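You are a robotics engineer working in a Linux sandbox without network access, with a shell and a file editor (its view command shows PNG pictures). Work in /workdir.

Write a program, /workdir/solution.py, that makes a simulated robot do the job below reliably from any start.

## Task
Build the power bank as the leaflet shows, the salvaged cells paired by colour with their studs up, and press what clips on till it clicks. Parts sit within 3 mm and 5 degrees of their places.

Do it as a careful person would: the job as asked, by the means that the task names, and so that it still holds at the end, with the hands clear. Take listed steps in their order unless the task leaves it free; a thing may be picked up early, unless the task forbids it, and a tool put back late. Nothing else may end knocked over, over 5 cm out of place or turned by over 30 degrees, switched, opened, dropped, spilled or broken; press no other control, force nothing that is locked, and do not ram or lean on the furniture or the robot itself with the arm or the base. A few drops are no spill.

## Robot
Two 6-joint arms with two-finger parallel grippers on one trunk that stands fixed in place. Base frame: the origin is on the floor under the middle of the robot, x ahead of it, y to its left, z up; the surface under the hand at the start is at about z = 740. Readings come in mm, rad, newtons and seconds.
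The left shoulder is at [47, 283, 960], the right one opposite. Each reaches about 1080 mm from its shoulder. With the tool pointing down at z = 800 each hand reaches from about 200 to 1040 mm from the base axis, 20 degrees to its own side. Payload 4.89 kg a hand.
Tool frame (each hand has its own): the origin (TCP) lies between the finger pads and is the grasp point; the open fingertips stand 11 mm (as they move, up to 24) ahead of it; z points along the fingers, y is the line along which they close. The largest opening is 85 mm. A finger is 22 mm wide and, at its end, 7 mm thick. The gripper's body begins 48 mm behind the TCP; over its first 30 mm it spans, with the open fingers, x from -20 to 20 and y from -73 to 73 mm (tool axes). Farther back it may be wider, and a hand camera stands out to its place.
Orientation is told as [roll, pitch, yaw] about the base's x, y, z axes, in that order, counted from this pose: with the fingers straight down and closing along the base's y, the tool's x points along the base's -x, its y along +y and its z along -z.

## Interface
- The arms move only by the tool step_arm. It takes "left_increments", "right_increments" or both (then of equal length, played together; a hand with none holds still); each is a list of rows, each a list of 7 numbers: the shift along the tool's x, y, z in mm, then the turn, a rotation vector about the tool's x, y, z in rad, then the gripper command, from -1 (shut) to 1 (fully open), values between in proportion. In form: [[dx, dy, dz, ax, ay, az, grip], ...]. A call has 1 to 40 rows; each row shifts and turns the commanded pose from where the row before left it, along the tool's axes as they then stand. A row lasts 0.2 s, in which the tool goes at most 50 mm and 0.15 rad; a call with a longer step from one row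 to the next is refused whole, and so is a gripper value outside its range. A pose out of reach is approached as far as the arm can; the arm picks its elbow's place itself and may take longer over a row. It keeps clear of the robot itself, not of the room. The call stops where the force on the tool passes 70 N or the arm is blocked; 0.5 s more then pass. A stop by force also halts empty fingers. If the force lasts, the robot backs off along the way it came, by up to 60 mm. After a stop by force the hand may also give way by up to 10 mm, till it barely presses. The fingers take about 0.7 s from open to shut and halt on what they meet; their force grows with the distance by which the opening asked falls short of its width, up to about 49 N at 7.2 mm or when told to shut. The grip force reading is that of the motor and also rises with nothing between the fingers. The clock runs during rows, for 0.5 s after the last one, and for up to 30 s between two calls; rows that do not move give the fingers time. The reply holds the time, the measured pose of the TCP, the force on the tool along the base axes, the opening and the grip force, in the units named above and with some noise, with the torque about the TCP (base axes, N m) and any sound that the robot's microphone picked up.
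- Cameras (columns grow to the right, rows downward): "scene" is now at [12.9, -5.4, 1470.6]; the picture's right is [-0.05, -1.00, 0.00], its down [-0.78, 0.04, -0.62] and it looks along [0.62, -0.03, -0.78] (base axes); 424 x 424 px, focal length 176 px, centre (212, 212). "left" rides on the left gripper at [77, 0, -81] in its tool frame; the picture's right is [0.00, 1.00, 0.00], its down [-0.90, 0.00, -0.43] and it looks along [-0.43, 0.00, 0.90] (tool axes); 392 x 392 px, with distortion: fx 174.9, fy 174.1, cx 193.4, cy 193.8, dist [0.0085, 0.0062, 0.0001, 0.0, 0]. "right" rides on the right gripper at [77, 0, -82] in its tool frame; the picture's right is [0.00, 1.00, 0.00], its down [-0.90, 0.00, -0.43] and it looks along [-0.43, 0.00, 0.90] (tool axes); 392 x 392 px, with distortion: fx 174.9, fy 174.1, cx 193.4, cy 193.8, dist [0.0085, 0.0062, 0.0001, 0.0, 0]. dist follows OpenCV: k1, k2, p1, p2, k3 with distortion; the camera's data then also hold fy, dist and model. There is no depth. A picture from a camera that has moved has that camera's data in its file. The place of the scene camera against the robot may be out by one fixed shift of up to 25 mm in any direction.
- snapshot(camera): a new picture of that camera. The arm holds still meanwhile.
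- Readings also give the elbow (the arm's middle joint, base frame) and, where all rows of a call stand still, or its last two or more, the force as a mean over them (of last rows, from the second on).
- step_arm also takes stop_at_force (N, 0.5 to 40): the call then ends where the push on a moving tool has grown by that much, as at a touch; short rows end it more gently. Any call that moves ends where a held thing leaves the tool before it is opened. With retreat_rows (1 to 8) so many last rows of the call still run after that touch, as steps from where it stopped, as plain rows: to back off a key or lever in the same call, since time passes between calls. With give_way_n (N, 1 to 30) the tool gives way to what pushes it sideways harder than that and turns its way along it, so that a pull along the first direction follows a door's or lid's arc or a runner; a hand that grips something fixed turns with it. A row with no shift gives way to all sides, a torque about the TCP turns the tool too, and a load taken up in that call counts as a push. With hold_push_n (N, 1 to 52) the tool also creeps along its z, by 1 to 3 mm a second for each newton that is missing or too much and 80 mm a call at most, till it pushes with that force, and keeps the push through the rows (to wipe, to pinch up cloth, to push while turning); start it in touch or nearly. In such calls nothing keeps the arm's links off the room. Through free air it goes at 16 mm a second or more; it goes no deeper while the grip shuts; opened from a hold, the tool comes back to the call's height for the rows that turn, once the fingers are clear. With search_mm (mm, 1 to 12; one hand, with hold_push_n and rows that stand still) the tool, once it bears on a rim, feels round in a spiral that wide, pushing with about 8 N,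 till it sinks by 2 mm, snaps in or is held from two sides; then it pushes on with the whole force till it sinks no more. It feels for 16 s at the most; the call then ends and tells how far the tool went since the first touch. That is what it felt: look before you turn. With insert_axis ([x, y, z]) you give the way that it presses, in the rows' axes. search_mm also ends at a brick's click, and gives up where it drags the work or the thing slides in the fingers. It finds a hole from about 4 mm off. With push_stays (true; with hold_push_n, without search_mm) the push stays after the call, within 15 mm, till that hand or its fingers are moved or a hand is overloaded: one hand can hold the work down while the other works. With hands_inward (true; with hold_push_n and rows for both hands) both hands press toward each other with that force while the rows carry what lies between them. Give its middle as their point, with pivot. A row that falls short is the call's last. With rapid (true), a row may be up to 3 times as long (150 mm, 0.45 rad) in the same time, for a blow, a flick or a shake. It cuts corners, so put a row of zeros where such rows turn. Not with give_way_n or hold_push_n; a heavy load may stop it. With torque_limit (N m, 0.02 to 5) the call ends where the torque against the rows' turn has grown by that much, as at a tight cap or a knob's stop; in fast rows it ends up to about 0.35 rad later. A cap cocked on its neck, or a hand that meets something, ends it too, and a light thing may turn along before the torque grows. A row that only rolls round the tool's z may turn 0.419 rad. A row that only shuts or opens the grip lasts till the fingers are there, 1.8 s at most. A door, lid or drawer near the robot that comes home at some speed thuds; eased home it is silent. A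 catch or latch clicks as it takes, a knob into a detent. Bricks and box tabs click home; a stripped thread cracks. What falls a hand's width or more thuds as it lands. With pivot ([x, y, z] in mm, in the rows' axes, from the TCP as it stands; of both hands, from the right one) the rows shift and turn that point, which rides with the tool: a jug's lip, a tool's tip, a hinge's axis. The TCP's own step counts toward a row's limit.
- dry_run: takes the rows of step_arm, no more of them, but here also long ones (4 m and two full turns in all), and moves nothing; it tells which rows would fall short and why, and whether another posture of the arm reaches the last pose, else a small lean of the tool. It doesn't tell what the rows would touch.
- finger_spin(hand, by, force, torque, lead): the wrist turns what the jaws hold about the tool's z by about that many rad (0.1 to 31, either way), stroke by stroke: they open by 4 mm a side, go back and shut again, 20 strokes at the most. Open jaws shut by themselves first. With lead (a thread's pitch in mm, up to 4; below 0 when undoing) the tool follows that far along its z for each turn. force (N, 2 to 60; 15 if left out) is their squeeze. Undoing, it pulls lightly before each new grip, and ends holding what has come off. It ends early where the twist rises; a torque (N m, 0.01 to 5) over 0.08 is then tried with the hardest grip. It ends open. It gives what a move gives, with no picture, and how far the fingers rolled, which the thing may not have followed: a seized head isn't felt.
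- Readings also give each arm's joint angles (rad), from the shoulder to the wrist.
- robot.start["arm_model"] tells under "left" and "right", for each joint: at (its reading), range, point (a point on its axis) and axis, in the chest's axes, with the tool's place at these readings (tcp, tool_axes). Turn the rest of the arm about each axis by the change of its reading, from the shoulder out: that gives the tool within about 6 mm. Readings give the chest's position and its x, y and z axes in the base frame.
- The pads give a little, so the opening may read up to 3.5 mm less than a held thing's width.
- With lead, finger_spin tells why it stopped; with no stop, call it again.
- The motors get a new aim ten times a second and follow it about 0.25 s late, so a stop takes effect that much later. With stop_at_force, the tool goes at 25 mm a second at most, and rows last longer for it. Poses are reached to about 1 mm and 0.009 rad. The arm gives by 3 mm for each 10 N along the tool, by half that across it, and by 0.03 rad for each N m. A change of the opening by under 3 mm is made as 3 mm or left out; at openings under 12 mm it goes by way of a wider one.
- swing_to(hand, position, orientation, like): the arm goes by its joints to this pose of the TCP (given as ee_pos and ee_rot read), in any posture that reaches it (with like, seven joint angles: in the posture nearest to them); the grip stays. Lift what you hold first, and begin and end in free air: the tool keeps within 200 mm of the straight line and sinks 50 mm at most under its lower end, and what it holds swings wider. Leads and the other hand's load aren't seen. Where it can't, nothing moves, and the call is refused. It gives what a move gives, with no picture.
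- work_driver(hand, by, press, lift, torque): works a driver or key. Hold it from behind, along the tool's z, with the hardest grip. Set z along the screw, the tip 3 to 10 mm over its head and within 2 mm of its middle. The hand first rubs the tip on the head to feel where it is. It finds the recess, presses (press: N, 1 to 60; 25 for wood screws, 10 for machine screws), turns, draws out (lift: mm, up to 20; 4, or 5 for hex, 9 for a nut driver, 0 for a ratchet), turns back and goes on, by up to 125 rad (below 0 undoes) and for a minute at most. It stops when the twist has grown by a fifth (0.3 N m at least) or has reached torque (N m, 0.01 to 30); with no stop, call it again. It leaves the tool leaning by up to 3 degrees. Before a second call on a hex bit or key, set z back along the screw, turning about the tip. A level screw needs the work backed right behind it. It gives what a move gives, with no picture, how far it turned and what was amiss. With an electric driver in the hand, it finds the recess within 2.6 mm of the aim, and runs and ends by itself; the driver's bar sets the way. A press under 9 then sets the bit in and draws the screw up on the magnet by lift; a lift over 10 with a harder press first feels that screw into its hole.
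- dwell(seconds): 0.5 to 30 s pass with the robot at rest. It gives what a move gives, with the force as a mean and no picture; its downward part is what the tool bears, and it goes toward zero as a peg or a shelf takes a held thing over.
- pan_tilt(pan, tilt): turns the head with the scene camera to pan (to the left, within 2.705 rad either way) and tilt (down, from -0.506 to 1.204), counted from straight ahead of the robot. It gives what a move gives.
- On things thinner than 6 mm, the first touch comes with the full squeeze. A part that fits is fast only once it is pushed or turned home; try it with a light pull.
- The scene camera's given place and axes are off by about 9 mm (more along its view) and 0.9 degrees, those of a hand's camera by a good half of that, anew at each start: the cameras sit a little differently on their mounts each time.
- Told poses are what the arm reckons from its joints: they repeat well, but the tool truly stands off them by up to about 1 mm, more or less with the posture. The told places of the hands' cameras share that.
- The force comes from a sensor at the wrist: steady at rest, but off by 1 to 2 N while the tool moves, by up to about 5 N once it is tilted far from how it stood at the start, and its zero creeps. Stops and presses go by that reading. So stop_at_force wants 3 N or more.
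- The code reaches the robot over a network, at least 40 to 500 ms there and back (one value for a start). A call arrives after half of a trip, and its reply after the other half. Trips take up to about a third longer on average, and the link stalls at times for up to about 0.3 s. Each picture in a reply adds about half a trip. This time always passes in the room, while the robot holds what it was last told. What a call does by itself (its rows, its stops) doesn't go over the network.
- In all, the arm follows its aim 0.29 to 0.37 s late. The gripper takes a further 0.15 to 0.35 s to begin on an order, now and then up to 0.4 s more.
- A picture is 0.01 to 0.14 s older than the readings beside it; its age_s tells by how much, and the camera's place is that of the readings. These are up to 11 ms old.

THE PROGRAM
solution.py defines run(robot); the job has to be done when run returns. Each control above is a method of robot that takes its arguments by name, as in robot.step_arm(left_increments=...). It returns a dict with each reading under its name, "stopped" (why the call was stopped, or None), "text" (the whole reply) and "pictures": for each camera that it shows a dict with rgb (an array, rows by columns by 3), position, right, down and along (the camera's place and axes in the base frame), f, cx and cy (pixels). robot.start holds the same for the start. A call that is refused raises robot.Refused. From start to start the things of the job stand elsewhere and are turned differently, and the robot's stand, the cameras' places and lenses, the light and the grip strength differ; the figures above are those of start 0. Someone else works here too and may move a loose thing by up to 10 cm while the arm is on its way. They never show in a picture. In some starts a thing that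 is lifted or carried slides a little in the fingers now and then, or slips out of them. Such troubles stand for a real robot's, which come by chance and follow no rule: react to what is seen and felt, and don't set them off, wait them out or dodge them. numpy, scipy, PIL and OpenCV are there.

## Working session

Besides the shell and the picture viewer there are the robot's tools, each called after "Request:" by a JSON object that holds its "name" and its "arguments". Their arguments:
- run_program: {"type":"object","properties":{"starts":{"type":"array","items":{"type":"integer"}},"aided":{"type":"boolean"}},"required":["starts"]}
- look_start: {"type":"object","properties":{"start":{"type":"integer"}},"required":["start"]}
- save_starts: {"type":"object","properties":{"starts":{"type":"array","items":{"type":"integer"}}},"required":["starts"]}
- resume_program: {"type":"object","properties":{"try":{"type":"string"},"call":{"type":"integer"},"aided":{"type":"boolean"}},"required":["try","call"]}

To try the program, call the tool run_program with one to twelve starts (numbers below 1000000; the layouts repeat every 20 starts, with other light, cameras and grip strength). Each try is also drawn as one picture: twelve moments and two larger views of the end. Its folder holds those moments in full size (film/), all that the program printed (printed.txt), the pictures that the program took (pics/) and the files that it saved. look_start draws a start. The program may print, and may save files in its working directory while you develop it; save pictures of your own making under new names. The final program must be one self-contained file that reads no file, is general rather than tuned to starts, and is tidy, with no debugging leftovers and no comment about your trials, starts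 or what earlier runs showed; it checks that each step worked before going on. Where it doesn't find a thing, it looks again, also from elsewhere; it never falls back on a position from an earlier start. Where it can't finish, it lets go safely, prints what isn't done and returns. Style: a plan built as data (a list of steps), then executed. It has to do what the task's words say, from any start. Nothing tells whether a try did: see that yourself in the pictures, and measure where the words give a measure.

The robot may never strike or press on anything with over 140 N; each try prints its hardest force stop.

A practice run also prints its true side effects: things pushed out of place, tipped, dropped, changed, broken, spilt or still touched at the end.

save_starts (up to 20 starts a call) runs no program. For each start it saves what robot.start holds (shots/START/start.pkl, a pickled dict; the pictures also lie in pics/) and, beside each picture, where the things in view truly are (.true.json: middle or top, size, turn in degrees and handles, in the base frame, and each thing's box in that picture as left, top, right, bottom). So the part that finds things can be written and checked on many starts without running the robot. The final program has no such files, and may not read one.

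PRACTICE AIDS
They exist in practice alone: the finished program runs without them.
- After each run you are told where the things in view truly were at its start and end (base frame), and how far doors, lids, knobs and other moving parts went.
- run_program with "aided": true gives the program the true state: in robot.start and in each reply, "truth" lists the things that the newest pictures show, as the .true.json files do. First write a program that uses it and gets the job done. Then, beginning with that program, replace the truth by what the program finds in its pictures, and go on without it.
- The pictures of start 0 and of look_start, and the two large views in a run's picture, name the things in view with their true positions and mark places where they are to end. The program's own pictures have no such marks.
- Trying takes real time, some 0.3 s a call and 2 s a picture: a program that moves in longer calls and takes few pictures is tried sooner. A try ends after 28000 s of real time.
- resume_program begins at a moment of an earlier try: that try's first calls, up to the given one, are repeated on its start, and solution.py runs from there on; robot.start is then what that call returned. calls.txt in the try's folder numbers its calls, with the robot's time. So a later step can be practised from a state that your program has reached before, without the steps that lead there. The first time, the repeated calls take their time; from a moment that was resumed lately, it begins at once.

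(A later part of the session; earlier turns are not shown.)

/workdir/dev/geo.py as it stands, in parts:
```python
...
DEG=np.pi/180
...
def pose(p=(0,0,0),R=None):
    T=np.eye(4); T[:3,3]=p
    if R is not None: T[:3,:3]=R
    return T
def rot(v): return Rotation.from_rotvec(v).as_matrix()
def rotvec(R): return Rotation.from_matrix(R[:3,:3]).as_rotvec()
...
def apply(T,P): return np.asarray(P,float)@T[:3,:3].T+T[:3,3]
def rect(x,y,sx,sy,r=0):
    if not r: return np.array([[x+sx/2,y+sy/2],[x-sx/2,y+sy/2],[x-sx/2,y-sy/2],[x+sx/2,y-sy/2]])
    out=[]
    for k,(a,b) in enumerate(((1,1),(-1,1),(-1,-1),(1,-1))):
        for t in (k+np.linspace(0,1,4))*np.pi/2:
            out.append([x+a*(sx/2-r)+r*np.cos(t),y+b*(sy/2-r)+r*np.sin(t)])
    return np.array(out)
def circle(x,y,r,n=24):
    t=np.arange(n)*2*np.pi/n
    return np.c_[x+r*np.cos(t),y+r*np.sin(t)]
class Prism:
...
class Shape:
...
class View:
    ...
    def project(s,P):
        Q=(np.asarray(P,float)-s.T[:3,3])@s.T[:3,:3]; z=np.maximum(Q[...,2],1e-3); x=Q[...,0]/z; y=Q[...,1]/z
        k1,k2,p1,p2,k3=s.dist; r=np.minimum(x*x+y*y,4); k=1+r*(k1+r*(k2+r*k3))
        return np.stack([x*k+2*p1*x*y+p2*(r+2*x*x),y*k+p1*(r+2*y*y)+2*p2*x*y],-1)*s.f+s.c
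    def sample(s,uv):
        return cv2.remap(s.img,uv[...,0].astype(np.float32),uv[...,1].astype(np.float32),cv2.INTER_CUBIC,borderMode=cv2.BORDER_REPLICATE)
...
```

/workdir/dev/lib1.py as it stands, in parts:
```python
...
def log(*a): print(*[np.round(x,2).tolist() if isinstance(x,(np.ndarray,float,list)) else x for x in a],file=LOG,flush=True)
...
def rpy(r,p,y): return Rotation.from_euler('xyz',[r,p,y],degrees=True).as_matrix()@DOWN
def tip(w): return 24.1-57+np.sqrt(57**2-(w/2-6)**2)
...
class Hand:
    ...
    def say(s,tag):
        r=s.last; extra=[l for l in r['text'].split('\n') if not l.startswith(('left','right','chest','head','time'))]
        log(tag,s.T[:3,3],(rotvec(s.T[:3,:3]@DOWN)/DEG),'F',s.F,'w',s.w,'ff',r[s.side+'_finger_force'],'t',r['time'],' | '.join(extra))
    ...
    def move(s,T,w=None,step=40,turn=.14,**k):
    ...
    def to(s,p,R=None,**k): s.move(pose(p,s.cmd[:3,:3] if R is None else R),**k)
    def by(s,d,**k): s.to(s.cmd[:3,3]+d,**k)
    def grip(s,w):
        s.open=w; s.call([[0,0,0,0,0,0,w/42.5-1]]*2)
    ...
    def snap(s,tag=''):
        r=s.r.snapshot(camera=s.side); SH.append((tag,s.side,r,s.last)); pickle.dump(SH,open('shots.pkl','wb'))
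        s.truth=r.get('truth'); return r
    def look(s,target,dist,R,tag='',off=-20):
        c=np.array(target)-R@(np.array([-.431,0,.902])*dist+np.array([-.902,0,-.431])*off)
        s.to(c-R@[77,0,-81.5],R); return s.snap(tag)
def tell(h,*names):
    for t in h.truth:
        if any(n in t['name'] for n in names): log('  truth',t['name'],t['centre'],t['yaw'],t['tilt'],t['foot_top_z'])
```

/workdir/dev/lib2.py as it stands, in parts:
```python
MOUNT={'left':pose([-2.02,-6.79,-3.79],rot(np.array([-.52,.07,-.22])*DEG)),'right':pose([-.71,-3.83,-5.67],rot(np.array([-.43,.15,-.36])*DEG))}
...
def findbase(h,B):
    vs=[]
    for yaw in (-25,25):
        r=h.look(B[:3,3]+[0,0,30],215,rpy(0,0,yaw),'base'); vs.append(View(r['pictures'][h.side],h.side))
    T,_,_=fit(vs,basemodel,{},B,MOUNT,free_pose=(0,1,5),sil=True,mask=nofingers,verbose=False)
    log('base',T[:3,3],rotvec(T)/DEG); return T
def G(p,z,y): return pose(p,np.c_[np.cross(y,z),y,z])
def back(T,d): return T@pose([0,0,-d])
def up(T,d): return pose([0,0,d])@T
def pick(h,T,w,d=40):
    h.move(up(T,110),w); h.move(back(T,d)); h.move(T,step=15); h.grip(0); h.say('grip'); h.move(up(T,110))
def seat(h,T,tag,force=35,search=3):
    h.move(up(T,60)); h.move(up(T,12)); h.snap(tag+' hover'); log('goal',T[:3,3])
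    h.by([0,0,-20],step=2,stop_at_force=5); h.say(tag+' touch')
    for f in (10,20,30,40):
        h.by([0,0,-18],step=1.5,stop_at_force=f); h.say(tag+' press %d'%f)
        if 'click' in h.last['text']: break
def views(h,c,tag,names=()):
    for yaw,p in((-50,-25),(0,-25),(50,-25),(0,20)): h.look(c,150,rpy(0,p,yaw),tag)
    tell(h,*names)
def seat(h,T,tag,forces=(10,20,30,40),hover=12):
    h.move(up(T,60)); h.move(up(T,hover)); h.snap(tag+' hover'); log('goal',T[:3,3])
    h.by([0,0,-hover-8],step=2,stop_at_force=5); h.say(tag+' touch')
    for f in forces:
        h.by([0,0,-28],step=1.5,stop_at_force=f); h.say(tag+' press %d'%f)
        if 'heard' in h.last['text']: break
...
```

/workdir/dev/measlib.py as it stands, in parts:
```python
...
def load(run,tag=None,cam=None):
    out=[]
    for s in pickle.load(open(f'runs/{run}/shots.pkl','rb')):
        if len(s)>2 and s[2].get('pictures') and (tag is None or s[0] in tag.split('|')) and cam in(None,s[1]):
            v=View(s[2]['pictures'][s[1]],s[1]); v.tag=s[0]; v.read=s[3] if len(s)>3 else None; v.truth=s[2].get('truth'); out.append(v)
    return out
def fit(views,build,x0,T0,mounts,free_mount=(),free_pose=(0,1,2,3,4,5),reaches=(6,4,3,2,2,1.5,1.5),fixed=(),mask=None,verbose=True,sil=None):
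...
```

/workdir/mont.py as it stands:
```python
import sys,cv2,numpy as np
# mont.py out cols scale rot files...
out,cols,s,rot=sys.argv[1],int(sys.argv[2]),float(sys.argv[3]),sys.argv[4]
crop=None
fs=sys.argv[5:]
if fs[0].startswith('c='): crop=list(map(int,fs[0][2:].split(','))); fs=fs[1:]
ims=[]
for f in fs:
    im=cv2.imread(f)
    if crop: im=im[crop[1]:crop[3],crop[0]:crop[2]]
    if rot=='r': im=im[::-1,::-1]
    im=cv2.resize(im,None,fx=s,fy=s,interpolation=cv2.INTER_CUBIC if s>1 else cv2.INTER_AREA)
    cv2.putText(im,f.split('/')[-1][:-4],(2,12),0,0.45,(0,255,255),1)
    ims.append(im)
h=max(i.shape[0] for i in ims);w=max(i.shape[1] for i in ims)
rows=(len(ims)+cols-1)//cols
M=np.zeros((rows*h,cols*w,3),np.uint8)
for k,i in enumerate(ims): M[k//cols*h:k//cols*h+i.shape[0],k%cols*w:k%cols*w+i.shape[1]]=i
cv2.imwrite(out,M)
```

View /workdir/v/a.png

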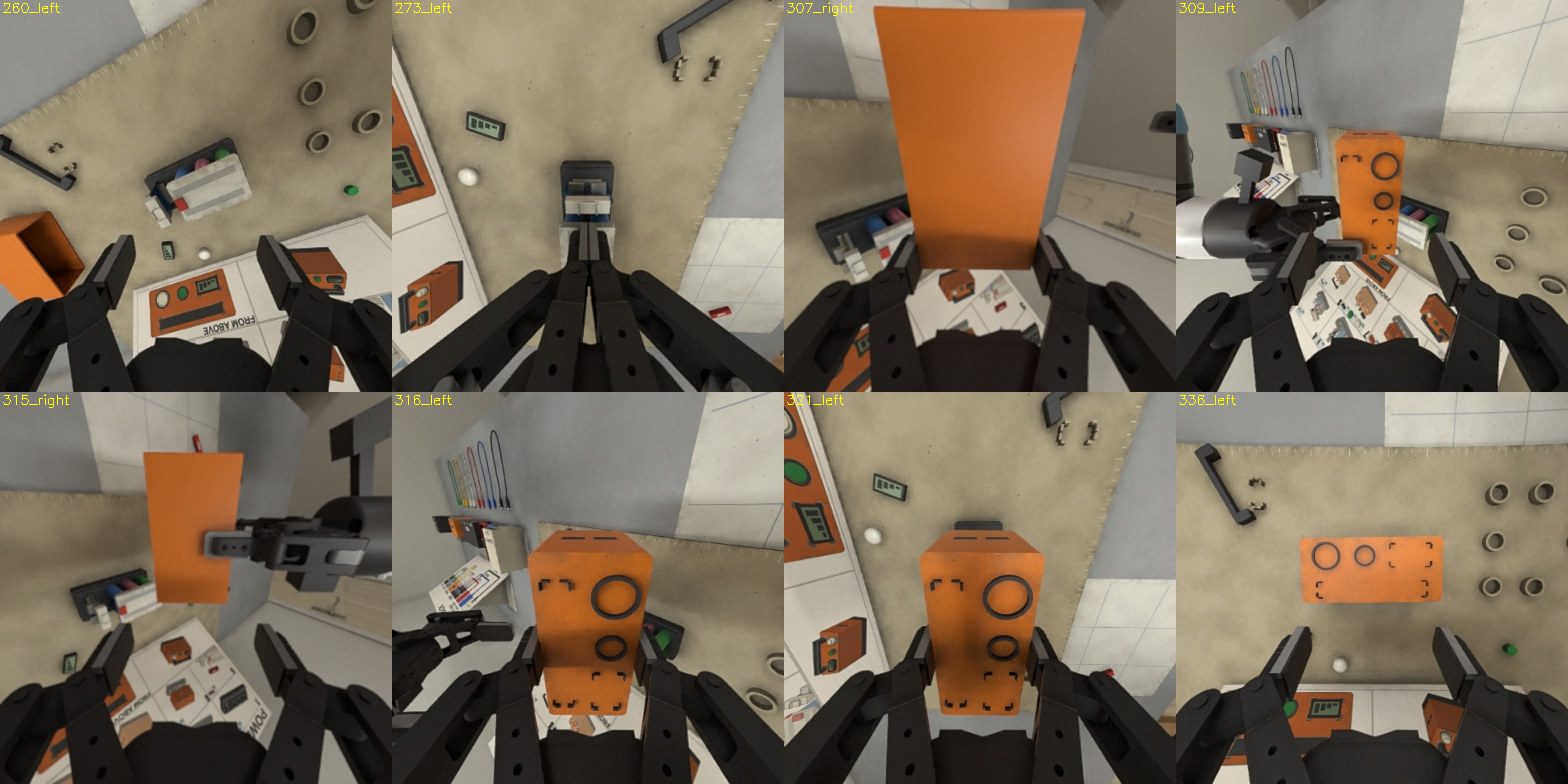

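```bash
cd /workdir
cat > dev/m3.py <<'E'
from meas import *
np.set_printoptions(suppress=True)
M=pickle.load(open('dev/M0.pkl','rb'))
def Rz(a): return rot([0,0,a*DEG])
def cover(x):
    H=x['H'];h=H+x['rh']
    return Shape([Prism(rect(0,0,x['L'],x['W'],3),0,H),Prism(circle(x['lx'],x['ly'],x['lr']),H,h),Prism(circle(x['bx'],x['by'],x['br']),H,h),Prism(circle(x['lx'],x['ly'],x['li']),h,h),Prism(circle(x['bx'],x['by'],x['bi']),h,h)],1)
V=load('010_start0','cover on')[3:]
T,x,_=fit(V,cover,dict(L=126,W=58,H=70.4,lx=40,ly=-13,lr=13,li=10.7,bx=6,by=-13,br=10,bi=7.7,rh=2),pose([657,-2,762],Rz(-89)),M,reaches=(2,1.5,1.2,1,1),free_pose=(0,1,5),mask=nofingers,fixed=['rh'])
g=np.mgrid[32:-32:-.1,-66:66:.1]; P=apply(T,np.stack([g[1],g[0],g[0]*0+x['H']+1.5],-1))
im=np.ascontiguousarray(np.clip(sum(v.sample(v.project(P))[:,:,::-1] for v in V)/3,0,255).astype(np.uint8))
def box(x,y,sx,sy): cv2.rectangle(im,(int((x-sx/2+66)*10),int((32-y-sy/2)*10)),(int((x+sx/2+66)*10),int((32-y+sy/2)*10)),(255,255,0))
box(0,16,96,12); box(-34,-13,34,18); box(6,-13,14,14); box(40,-13,20,20); box(0,0,126,58)
cv2.imwrite('v/b.png',im)
E
python3 dev/m3.py
cat > dev/e1.py <<'E'
def run(robot):
    L=Hand(robot,'left');R=Hand(robot,'right')
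    L.to([600,100,1000],rpy(0,0,0),w=85)
    def covermodel(x): return Shape([Prism(rect(0,0,125.5,57.5,3),0,86.4)])
    def findtop(h,B):
        vs=[]
        for yaw in (-25,25):
            r=h.look(B[:3,3]+[0,0,80],170,rpy(0,10,yaw),'top'); vs.append(View(r['pictures'][h.side],h.side))
        T,_,_=fit(vs,covermodel,{},B,MOUNT,free_pose=(0,1,5),sil=True,mask=nofingers,verbose=False)
        log('base',T[:3,3],rotvec(T)/DEG); return T
    B=pose([657,-2,746],Rz(-89))
    for name,P,w,xy in(('display',pose([760.04,-99.09,746],Rz(-18.67)),18,(-34,-13)),('button',pose([768,192,746]),14,(6,-13)),('lens',pose([791,-45,746]),20,(40,-13))):
        B=findtop(L,B); g=G([0,0,3.5+tip(w)],[0,0,-1],[0,1,0])
        if (P@g)[0,0]>0: g=g@pose(R=Rz(180))
        L.move(up(P@g,200)); L.snap('pre'); tell(L,name)
        pick(L,P@g,w+16); L.by([0,0,50]); S=B@pose([*xy,86.4])@g
        seat(L,S,name); L.grip(w+10); L.by([0,0,60]); L.by([0,0,40],w=85); L.snap('after'); tell(L,name,'base')
    B=findtop(L,B); L.to([520,300,1000],rpy(0,0,0))
    P=pose([546.74,-176.17,752],Rz(27.4)@rot([np.pi/2,0,0]))
    gA=G([43,-4+tip(22),11],[0,-1,0],[0,0,1]); gA=gA@pose(R=Rz(180)) if gA[0,0]<0 else gA
    log((P@gA)[:3,:3])
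    R.to([600,-200,950],rpy(0,0,-80)); pick(R,P@gA,36)
    H=pose([540,0,920],rot([-45*DEG,0,0])@Rz(180))
    R.to([600,-200,960],rpy(0,0,-80)); R.to([600,-200,960],rpy(0,0,0)); R.move(up(H@gA,20)); R.move(H@gA); R.say('present'); R.snap('held')
    gB=G([-3,0,11+tip(12)],[0,0,-1],[0,1,0]); gB=gB@pose(R=Rz(180)) if (H@gB)[0,0]>0 else gB
    L.move(back(H@gB,70),28); L.snap('handover'); tell(L,'handle'); log('expect',apply(H,[0,0,11]))
    L.move(H@gB,step=15); L.grip(0); L.say('take'); R.grip(36); R.move(back(H@gA,70)); R.snap('given'); L.snap('held'); R.to([520,-350,1000],rpy(0,0,0))
    L.to([560,0,1000],rpy(0,0,0)); seat(L,B@pose([0,16,86.4])@gB,'handle'); L.grip(26); L.by([0,0,60]); L.to(L.cmd[:3,3],rpy(0,0,0),w=85)
    views(L,apply(B,[0,0,100]),'done',['cover','base','handle','display','button','lens'])
E
cat dev/geo.py dev/measlib.py dev/lib1.py dev/lib2.py dev/e1.py > solution.py; wc -l runs/010_start0/calls.txt
```

```text
rms [0.14 0.15 0.15] pos [656.43  -2.16 762.  ] eul [  0.     0.   -89.12]
L=130.12(0.71) W=60.02(0.33) H=64.74(0.84) lx=41.15(0.23) ly=-13.42(0.09) lr=12.91(0.08) li=10.46(0.07) bx=6.17(0.06) by=-13.41(0.08) br=9.70(0.06) bi=7.46(0.06)
292 runs/010_start0/calls.txt
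```

View /workdir/v/b.png

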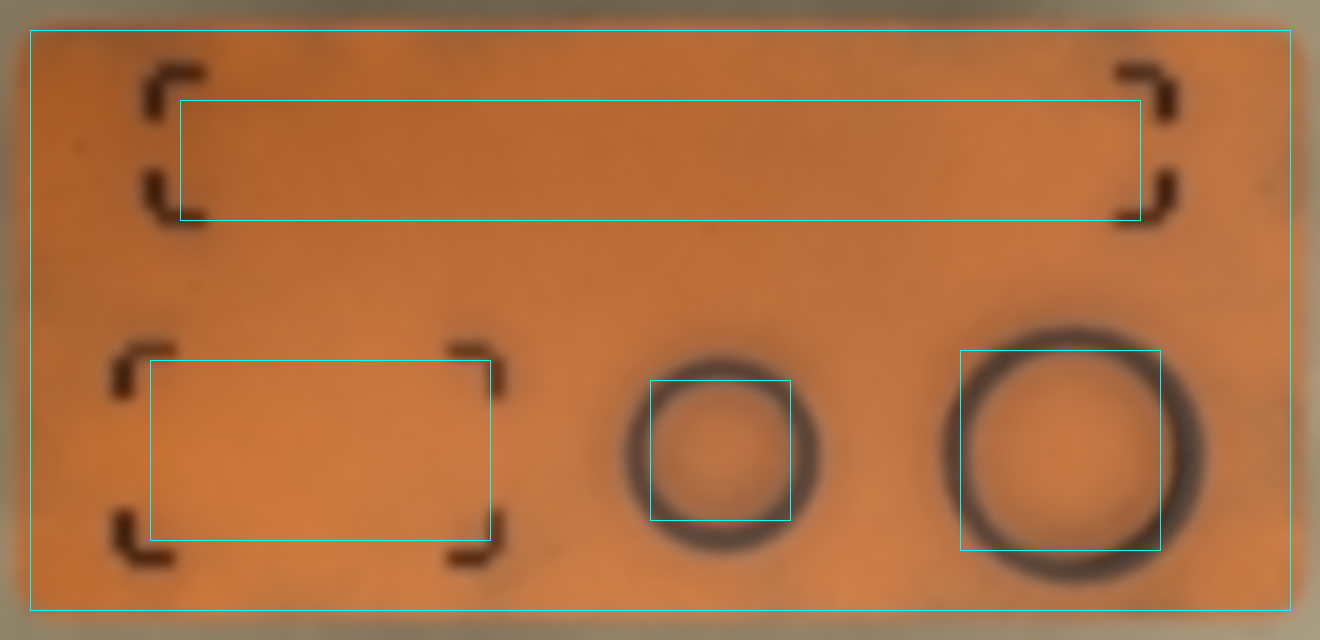

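```bash
cd /workdir; sed -i 's/pose(\[0,16,86.4\])/pose([0,17,86.4])/' dev/e1.py
cat dev/geo.py dev/measlib.py dev/lib1.py dev/lib2.py dev/e1.py > solution.py
```

```text
(no output)
```

Request:
{"name": "resume_program", "arguments": {"try": "010_start0", "call": 292, "aided": true}}

```text
start 0: the program ran to its end; ended at 737 s after 112 calls; force stops 0; side effects: none; picture: runs/011_start0/film.png
truly, at the start (base frame, mm): green round cell middle [577.0, 244.0, 778.0], turned -47.0 degrees; green round cell middle [669.0, 119.0, 778.0], turned -23.0 degrees; pink round cell middle [600.0, 283.0, 778.0], turned -109.0 degrees; pink round cell middle [559.0, 160.0, 778.0], turned -90.0 degrees; blue round cell middle [672.0, 259.0, 778.0], turned -100.0 degrees; blue round cell middle [630.0, 192.0, 778.0], turned 39.0 degrees; white contact plate middle [764.0, 276.0, 751.0], turned -118.0 degrees; blue power board middle [640.0, -108.0, 755.0], turned -158.0 degrees; red fuse link middle [423.0, 119.0, 744.0], turned -153.0 degrees; orange power bank cover middle [666.0, -279.0, 775.0], turned -14.0 degrees; charge display middle [760.0, -99.0, 750.0], turned -19.0 degrees; green power button middle [768.0, 192.0, 751.0], turned 176.0 degrees; white torch lens middle [791.0, -45.0, 753.0], turned -24.0 degrees; black carrying handle middle [552.0, -186.0, 752.0], turned 27.0 degrees; power bank base middle [649.0, 0.0, 757.0], turned -90.0 degrees; beige work board middle [759.0, 0.0, 747.0], turned -90.0 degrees
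truly, at the end (base frame, mm): red fuse link middle [409.0, 217.0, 744.0], turned -150.0 degrees; orange power bank cover middle [657.0, -1.0, 798.0], turned -91.0 degrees; charge display middle [644.0, 33.0, 837.0], turned -91.0 degrees; green power button middle [644.0, -7.0, 837.0], turned 81.0 degrees; white torch lens middle [643.0, -41.0, 839.0], turned -114.0 degrees; black carrying handle middle [674.0, -2.0, 843.0], turned -91.0 degrees; power bank base middle [657.0, -1.0, 757.0], turned -91.0 degrees; beige work board middle [759.0, 0.0, 747.0], turned -90.0 degrees; leaflet middle [918.0, 0.0, 879.0], turned -90.0 degrees; black barrel plug middle [458.0, -504.0, 745.0], turned -90.0 degrees; black barrel plug middle [458.0, -556.0, 745.0], turned -90.0 degrees; black lead middle [352.0, -530.0, 742.0]; blue slim plug middle [457.0, -620.0, 744.0], turned -90.0 degrees; blue wide plug middle [458.0, -672.0, 744.0], turned -90.0 degrees; blue lead middle [352.0, -646.0, 742.0]
```

```bash
cd /workdir; ./lg; f=($(ls $(ls -d runs/* | tail -1)/pics/*{right,left}.png | sort | grep -v /000_)); echo ${#f[@]}; python3 mont.py v/a.png 4 1.9 n c=95,110,295,310 ${f[@]:4:1} ${f[@]:9:1} ${f[@]:14:1} ${f[@]:18:9}
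```

```text
base [656.63, -2.21, 746.0] [0.0, 0.0, -88.96]
  truth charge display [760.0, -99.0, 750.0] -19.0 0 [746.0, 755.0]
grip [759.6, -99.5, 774.0] [-0.44, -0.22, -18.68] F [-0.2, -0.4, -0.3] w 18.0 ff 49.0 t 551.9 
goal [643.02, 31.55, 859.92]
display touch [643.2, 31.6, 862.7] [-0.09, -0.27, -89.21] F [0.1, -0.2, 1.2] w 18.0 ff 48.8 t 562.4 STOP 8: ; 
display press 10 [643.6, 31.4, 862.6] [-0.13, -0.41, -89.21] F [-0.3, -0.5, 2.2] w 18.0 ff 49.5 t 564.4 STOP 6: ; 
display press 20 [643.5, 31.2, 860.3] [0.0, -0.27, -89.09] F [-0.3, -0.1, 0.3] w 18.0 ff 48.7 t 567.3 heard: snap, snap | STOP 10: ; 
  truth charge display [644.0, 32.0, 837.0] -89.0 0 [832.0, 841.0]
  truth power bank base [657.0, -2.0, 757.0] -89.0 0 [746.0, 768.0]
base [657.07, -2.13, 746.0] [0.0, 0.0, -88.85]
  truth green power button [768.0, 192.0, 751.0] 176.0 0 [746.0, 756.0]
grip [768.3, 191.5, 774.1] [-0.11, -0.11, -0.23] F [-0.1, -0.3, -0.6] w 13.6 ff 48.5 t 589.9 
goal [644.19, -8.39, 859.99]
button touch [642.9, -8.3, 861.6] [-0.13, -0.32, -88.92] F [-0.4, -0.8, 0.1] w 13.6 ff 48.6 t 601.0 STOP 9: ; 
button press 10 [643.2, -8.4, 861.6] [-0.13, -0.32, -88.92] F [-1.2, -0.4, 0.9] w 13.6 ff 48.9 t 602.9 STOP 5: ; 
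button press 20 [643.4, -8.2, 861.6] [-0.18, -0.54, -89.04] F [-0.5, -0.2, 1.2] w 13.6 ff 49.1 t 605.5 STOP 9: ; 
button press 30 [643.6, -8.5, 860.6] [-0.13, -0.32, -88.98] F [-1.9, 0.2, 2.5] w 13.6 ff 48.7 t 608.9 heard: snap | STOP 13: ; 
  truth green power button [644.0, -8.0, 837.0] 81.0 0 [832.0, 842.0]
  truth power bank base [657.0, -2.0, 757.0] -90.0 0 [746.0, 768.0]
base [656.24, -1.89, 746.0] [-0.0, -0.0, -90.45]
  truth white torch lens [791.0, -45.0, 753.0] -24.0 0 [746.0, 760.0]
grip [791.7, -44.7, 773.4] [-0.11, 0.0, 0.0] F [-0.1, 0.0, 0.0] w 20.0 ff 49.3 t 631.1 
goal [642.93, -41.79, 859.86]
lens touch [642.7, -41.4, 860.7] [-0.32, -0.49, -90.53] F [0.0, -0.7, 0.0] w 20.0 ff 48.5 t 642.4 STOP 9: ; 
lens press 10 [642.8, -41.6, 860.7] [-0.32, -0.49, -90.53] F [0.0, -0.3, 0.1] w 20.0 ff 48.5 t 644.4 STOP 6: ; 
lens press 20 [643.1, -41.6, 860.6] [-0.32, -0.49, -90.53] F [-0.3, -0.5, 1.6] w 20.0 ff 48.6 t 647.0 STOP 9: ; 
lens press 30 [643.1, -41.7, 859.3] [-0.41, -0.85, -90.52] F [-1.1, -2.1, 0.9] w 20.0 ff 48.8 t 650.4 heard: snap | STOP 13: ; 
  truth white torch lens [643.0, -41.0, 839.0] -114.0 0 [832.0, 846.0]
  truth power bank base [657.0, -1.0, 757.0] -91.0 0 [746.0, 768.0]
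base [656.31, -0.99, 746.0] [-0.0, -0.0, -90.63]
SHORT of [ 520.  300. 1000.] [520.4, 301.8, 997.0] [-0.29, -0.11, -0.11] F [-0.5, -0.9, -0.9] w 85.2 ff 0.0 t 665.6 
[[0.89, 0.46, 0.0], [0.46, -0.89, -0.0], [0.0, 0.0, -1.0]]
SHORT of [ 590. -166.  772.] [589.9, -166.5, 776.3] [-0.21, 0.19, -152.69] F [-2.0, -0.1, 10.3] w 36.8 ff 1.3 t 674.8 
grip [589.8, -165.2, 777.9] [-0.04, 0.15, -152.69] F [-1.9, 2.1, 14.0] w 22.0 ff 49.1 t 676.8 
SHORT of [ 590. -166.  882.] [589.8, -165.4, 878.0] [0.28, -0.5, -152.69] F [-0.1, 0.8, 0.7] w 22.0 ff 49.1 t 678.5 
present [496.2, -6.9, 942.9] [45.32, -0.04, 0.21] F [-2.7, 0.8, 0.3] w 22.0 ff 49.0 t 688.1 
  truth black carrying handle [539.0, 11.0, 925.0] -180.0 44 [913.0, 937.0]
expect [540.0, 7.78, 927.78]
take [542.9, 25.8, 943.8] [-44.58, -0.29, -0.69] F [-0.7, 1.5, -4.1] w 12.0 ff 49.3 t 695.6 
goal [673.34, 1.83, 867.5]
handle touch [673.2, 2.1, 870.7] [-0.23, -0.22, 89.21] F [-0.4, 0.3, 0.5] w 12.0 ff 49.0 t 713.3 STOP 9: ; 
handle press 10 [673.7, 2.0, 870.6] [0.09, 0.27, 89.15] F [-0.8, -0.2, 1.1] w 12.0 ff 48.6 t 715.4 STOP 6: ; 
handle press 20 [674.2, 2.2, 869.1] [-0.22, 0.23, 89.21] F [-0.8, 0.2, 0.8] w 12.0 ff 48.9 t 718.1 heard: snap | STOP 10: ; 
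  truth orange power bank cover [657.0, -1.0, 798.0] -91.0 0 [762.0, 835.0]
  truth charge display [644.0, 33.0, 837.0] -91.0 0 [832.0, 841.0]
  truth green power button [644.0, -7.0, 837.0] 81.0 0 [832.0, 842.0]
  truth white torch lens [643.0, -41.0, 839.0] -114.0 0 [832.0, 846.0]
  truth black carrying handle [674.0, -2.0, 843.0] -91.0 0 [832.0, 854.0]
  truth power bank base [657.0, -1.0, 757.0] -91.0 0 [746.0, 768.0]
27
```

View /workdir/v/a.png

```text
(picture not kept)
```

```bash
cd /workdir
cat > dev/e1.py <<'E'
def run(robot):
    L=Hand(robot,'left');R=Hand(robot,'right')
    L.to([600,50,950],rpy(0,0,0),w=85)
    B=findbase(L,pose([655,-1,746],Rz(-89)))
    g0=G([0,0,3+tip(12)],[0,0,-1],[0,1,0])
    for k in range(3):
        L.to([480,160,900],rpy(0,0,0),w=28); L.snap('pre'); tell(L,'fuse'); t=[t for t in L.truth if 'fuse' in t['name']][0]
        P=pose([*t['centre'][:2],740],Rz(t['yaw'])); g=g0@pose(R=Rz(180)) if (P@g0)[0,0]>0 else g0
        for d in (110,70,40,20):
            L.move(up(P@g,d)); L.snap('approach'); log(d); tell(L,'fuse')
        L.move(P@g); L.grip(0); L.say('grip'); L.by([0,0,110])
        if L.w>5: break
    L.to([600,0,950])
    for dx,dy in ((-3,3),(0,2),(-1.5,0),(0,0)):
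        S=B@pose([30.5+dx,dy,74])@g; S=S@pose(R=Rz(180)) if S[1,0]>0 else S
        seat(L,S,'fuse %s %s'%(dx,dy),forces=(20,40))
        if 'heard' in L.last['text']: break
    L.grip(26); L.by([0,0,60]); L.to(L.cmd[:3,3],rpy(0,0,0),w=85); views(L,apply(B,[30,0,75]),'fuse in',['fuse','plate','base','power board'])
    for yaw in(-80,80): L.look([640,180,750],170,rpy(0,-20,yaw),'nests')
    L.look([640,180,750],170,rpy(0,20,0),'nests')
    L.to([520,300,1000],rpy(0,0,0))
    for yaw in(-60,0,60): R.look([570,-140,750],150,rpy(0,-15,yaw),'nests')
E
cat dev/geo.py dev/measlib.py dev/lib1.py dev/lib2.py dev/e1.py > solution.py
```

```text
(no output)
```

Request:
{"name": "resume_program", "arguments": {"try": "009_start0", "call": 208, "aided": true}}

```text
start 0: the program ran to its end; ended at 504 s after 80 calls; force stops 0; side effects: none; picture: runs/012_start0/film.png
truly, at the start (base frame, mm): green round cell middle [577.0, 244.0, 778.0], turned -47.0 degrees; green round cell middle [669.0, 119.0, 778.0], turned -23.0 degrees; pink round cell middle [600.0, 283.0, 778.0], turned -109.0 degrees; pink round cell middle [559.0, 160.0, 778.0], turned -90.0 degrees; blue round cell middle [672.0, 259.0, 778.0], turned -100.0 degrees; blue round cell middle [630.0, 192.0, 778.0], turned 39.0 degrees; white contact plate middle [764.0, 276.0, 751.0], turned -118.0 degrees; blue power board middle [640.0, -108.0, 755.0], turned -158.0 degrees; red fuse link middle [423.0, 119.0, 744.0], turned -153.0 degrees; orange power bank cover middle [666.0, -279.0, 775.0], turned -14.0 degrees; charge display middle [760.0, -99.0, 750.0], turned -19.0 degrees; green power button middle [768.0, 192.0, 751.0], turned 176.0 degrees; white torch lens middle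 [791.0, -45.0, 753.0], turned -24.0 degrees; black carrying handle middle [552.0, -186.0, 752.0], turned 27.0 degrees; power bank base middle [649.0, 0.0, 757.0], turned -90.0 degrees; beige work board middle [759.0, 0.0, 747.0], turned -90.0 degrees
truly, at the end (base frame, mm): green round cell middle [670.0, 41.0, 781.0], turned -1.0 degrees; green round cell middle [643.0, 41.0, 781.0], turned -27.0 degrees; pink round cell middle [671.0, 15.0, 781.0], turned -63.0 degrees; pink round cell middle [644.0, 14.0, 781.0], turned -90.0 degrees; blue round cell middle [645.0, -13.0, 781.0], turned 47.0 degrees; white contact plate middle [657.0, 14.0, 814.0], turned -88.0 degrees; blue power board middle [660.0, -50.0, 789.0], turned -88.0 degrees; red fuse link middle [655.0, -30.0, 825.0], turned -76.0 degrees; orange power bank cover middle [666.0, -279.0, 775.0], turned -14.0 degrees; charge display middle [760.0, -99.0, 750.0], turned -19.0 degrees; green power button middle [768.0, 192.0, 751.0], turned 176.0 degrees; black carrying handle middle [552.0, -186.0, 752.0], turned 27.0 degrees; power bank base middle [658.0, -3.0, 757.0], turned -88.0 degrees; beige work board middle [759.0, 0.0, 747.0], turned -90.0 degrees; leaflet middle [918.0, 0.0, 879.0], turned -90.0 degrees
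```

```bash
cd /workdir; ./lg
```

```text
base [654.93, -1.14, 746.0] [0.0, 0.0, -89.16]
  truth red fuse link [423.0, 119.0, 744.0] -153.0 0 [740.0, 748.0]
110
  truth red fuse link [423.0, 119.0, 744.0] -153.0 0 [740.0, 748.0]
70
  truth red fuse link [423.0, 119.0, 744.0] -153.0 0 [740.0, 748.0]
40
  truth red fuse link [423.0, 119.0, 744.0] -153.0 0 [740.0, 748.0]
20
  truth red fuse link [409.0, 217.0, 744.0] -150.0 0 [740.0, 748.0]
grip [424.6, 120.6, 766.4] [-0.23, -0.05, 26.59] F [0.0, -0.4, -0.3] w 0.0 ff 35.8 t 387.5 
  truth red fuse link [409.0, 217.0, 744.0] -150.0 0 [740.0, 748.0]
SHORT of [409. 217. 877.] [410.7, 218.7, 876.4] [-0.25, -0.19, 29.68] F [0.3, -0.4, -0.5] w 28.0 ff 0.0 t 393.4 
110
  truth red fuse link [409.0, 217.0, 744.0] -150.0 0 [740.0, 748.0]
70
  truth red fuse link [409.0, 217.0, 744.0] -150.0 0 [740.0, 748.0]
40
  truth red fuse link [409.0, 217.0, 744.0] -150.0 0 [740.0, 748.0]
20
  truth red fuse link [409.0, 217.0, 744.0] -150.0 0 [740.0, 748.0]
grip [408.9, 216.5, 767.1] [0.39, 0.11, 30.08] F [-0.1, -0.5, 0.0] w 12.0 ff 48.6 t 402.6 
goal [658.33, -28.59, 847.1]
fuse -3 3 touch [658.3, -28.5, 849.1] [-0.0, 0.18, 91.1] F [0.0, -0.5, 0.5] w 12.0 ff 49.2 t 413.8 STOP 7: ; 
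fuse -3 3 press 20 [658.8, -28.7, 849.0] [-0.32, 0.04, 90.99] F [-0.5, -0.2, 0.6] w 12.0 ff 49.1 t 416.4 STOP 9: ; 
fuse -3 3 press 40 [659.7, -29.1, 845.9] [-0.23, -0.05, 90.93] F [-1.2, 0.6, 4.0] w 12.0 ff 49.0 t 420.6 STOP 17: ; 
goal [657.37, -31.6, 847.1]
fuse 0 2 touch [656.4, -31.7, 847.1] [0.5, -0.13, 90.99] F [-0.2, -1.3, 1.9] w 12.0 ff 48.4 t 426.8 STOP 9: ; 
fuse 0 2 press 20 [656.4, -31.6, 846.5] [0.32, -0.13, 90.99] F [0.0, -1.4, 2.4] w 12.0 ff 49.1 t 429.5 STOP 9: ; 
fuse 0 2 press 40 [656.9, -31.6, 846.2] [-0.04, -0.41, 91.04] F [-1.1, -0.7, 4.1] w 12.0 ff 48.8 t 433.6 STOP 16: ; 
goal [655.35, -30.13, 847.1]
fuse -1.5 0 touch [654.2, -29.2, 846.0] [0.36, -0.09, 90.99] F [-0.4, 0.1, 0.6] w 12.0 ff 48.9 t 439.7 STOP 9: ; 
fuse -1.5 0 press 20 [654.5, -29.3, 845.9] [0.09, 0.27, 90.93] F [-0.8, 0.4, 0.7] w 12.0 ff 48.4 t 442.3 STOP 9: ; 
fuse -1.5 0 press 40 [655.0, -29.7, 845.7] [-0.45, -0.0, 90.93] F [-0.8, 0.2, 2.0] w 12.0 ff 49.4 t 446.2 STOP 15: ; 
goal [655.37, -31.63, 847.1]
fuse 0 0 touch [654.5, -31.4, 846.1] [0.27, -0.09, 90.93] F [-0.8, -0.2, 0.6] w 12.0 ff 48.8 t 452.4 STOP 9: ; 
fuse 0 0 press 20 [654.8, -31.5, 846.0] [-0.0, 0.18, 90.87] F [-0.8, 0.1, 0.9] w 12.0 ff 48.7 t 455.1 STOP 9: ; 
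fuse 0 0 press 40 [655.6, -32.0, 846.0] [-0.18, 0.18, 90.81] F [-1.0, 0.3, 3.0] w 12.0 ff 48.2 t 459.0 STOP 15: ; 
  truth white contact plate [657.0, 14.0, 814.0] -88.0 0 [809.0, 820.0]
  truth blue power board [660.0, -50.0, 789.0] -88.0 0 [756.0, 822.0]
  truth red fuse link [655.0, -30.0, 825.0] -76.0 12 [820.0, 830.0]
  truth power bank base [658.0, -3.0, 757.0] -88.0 0 [746.0, 768.0]
```

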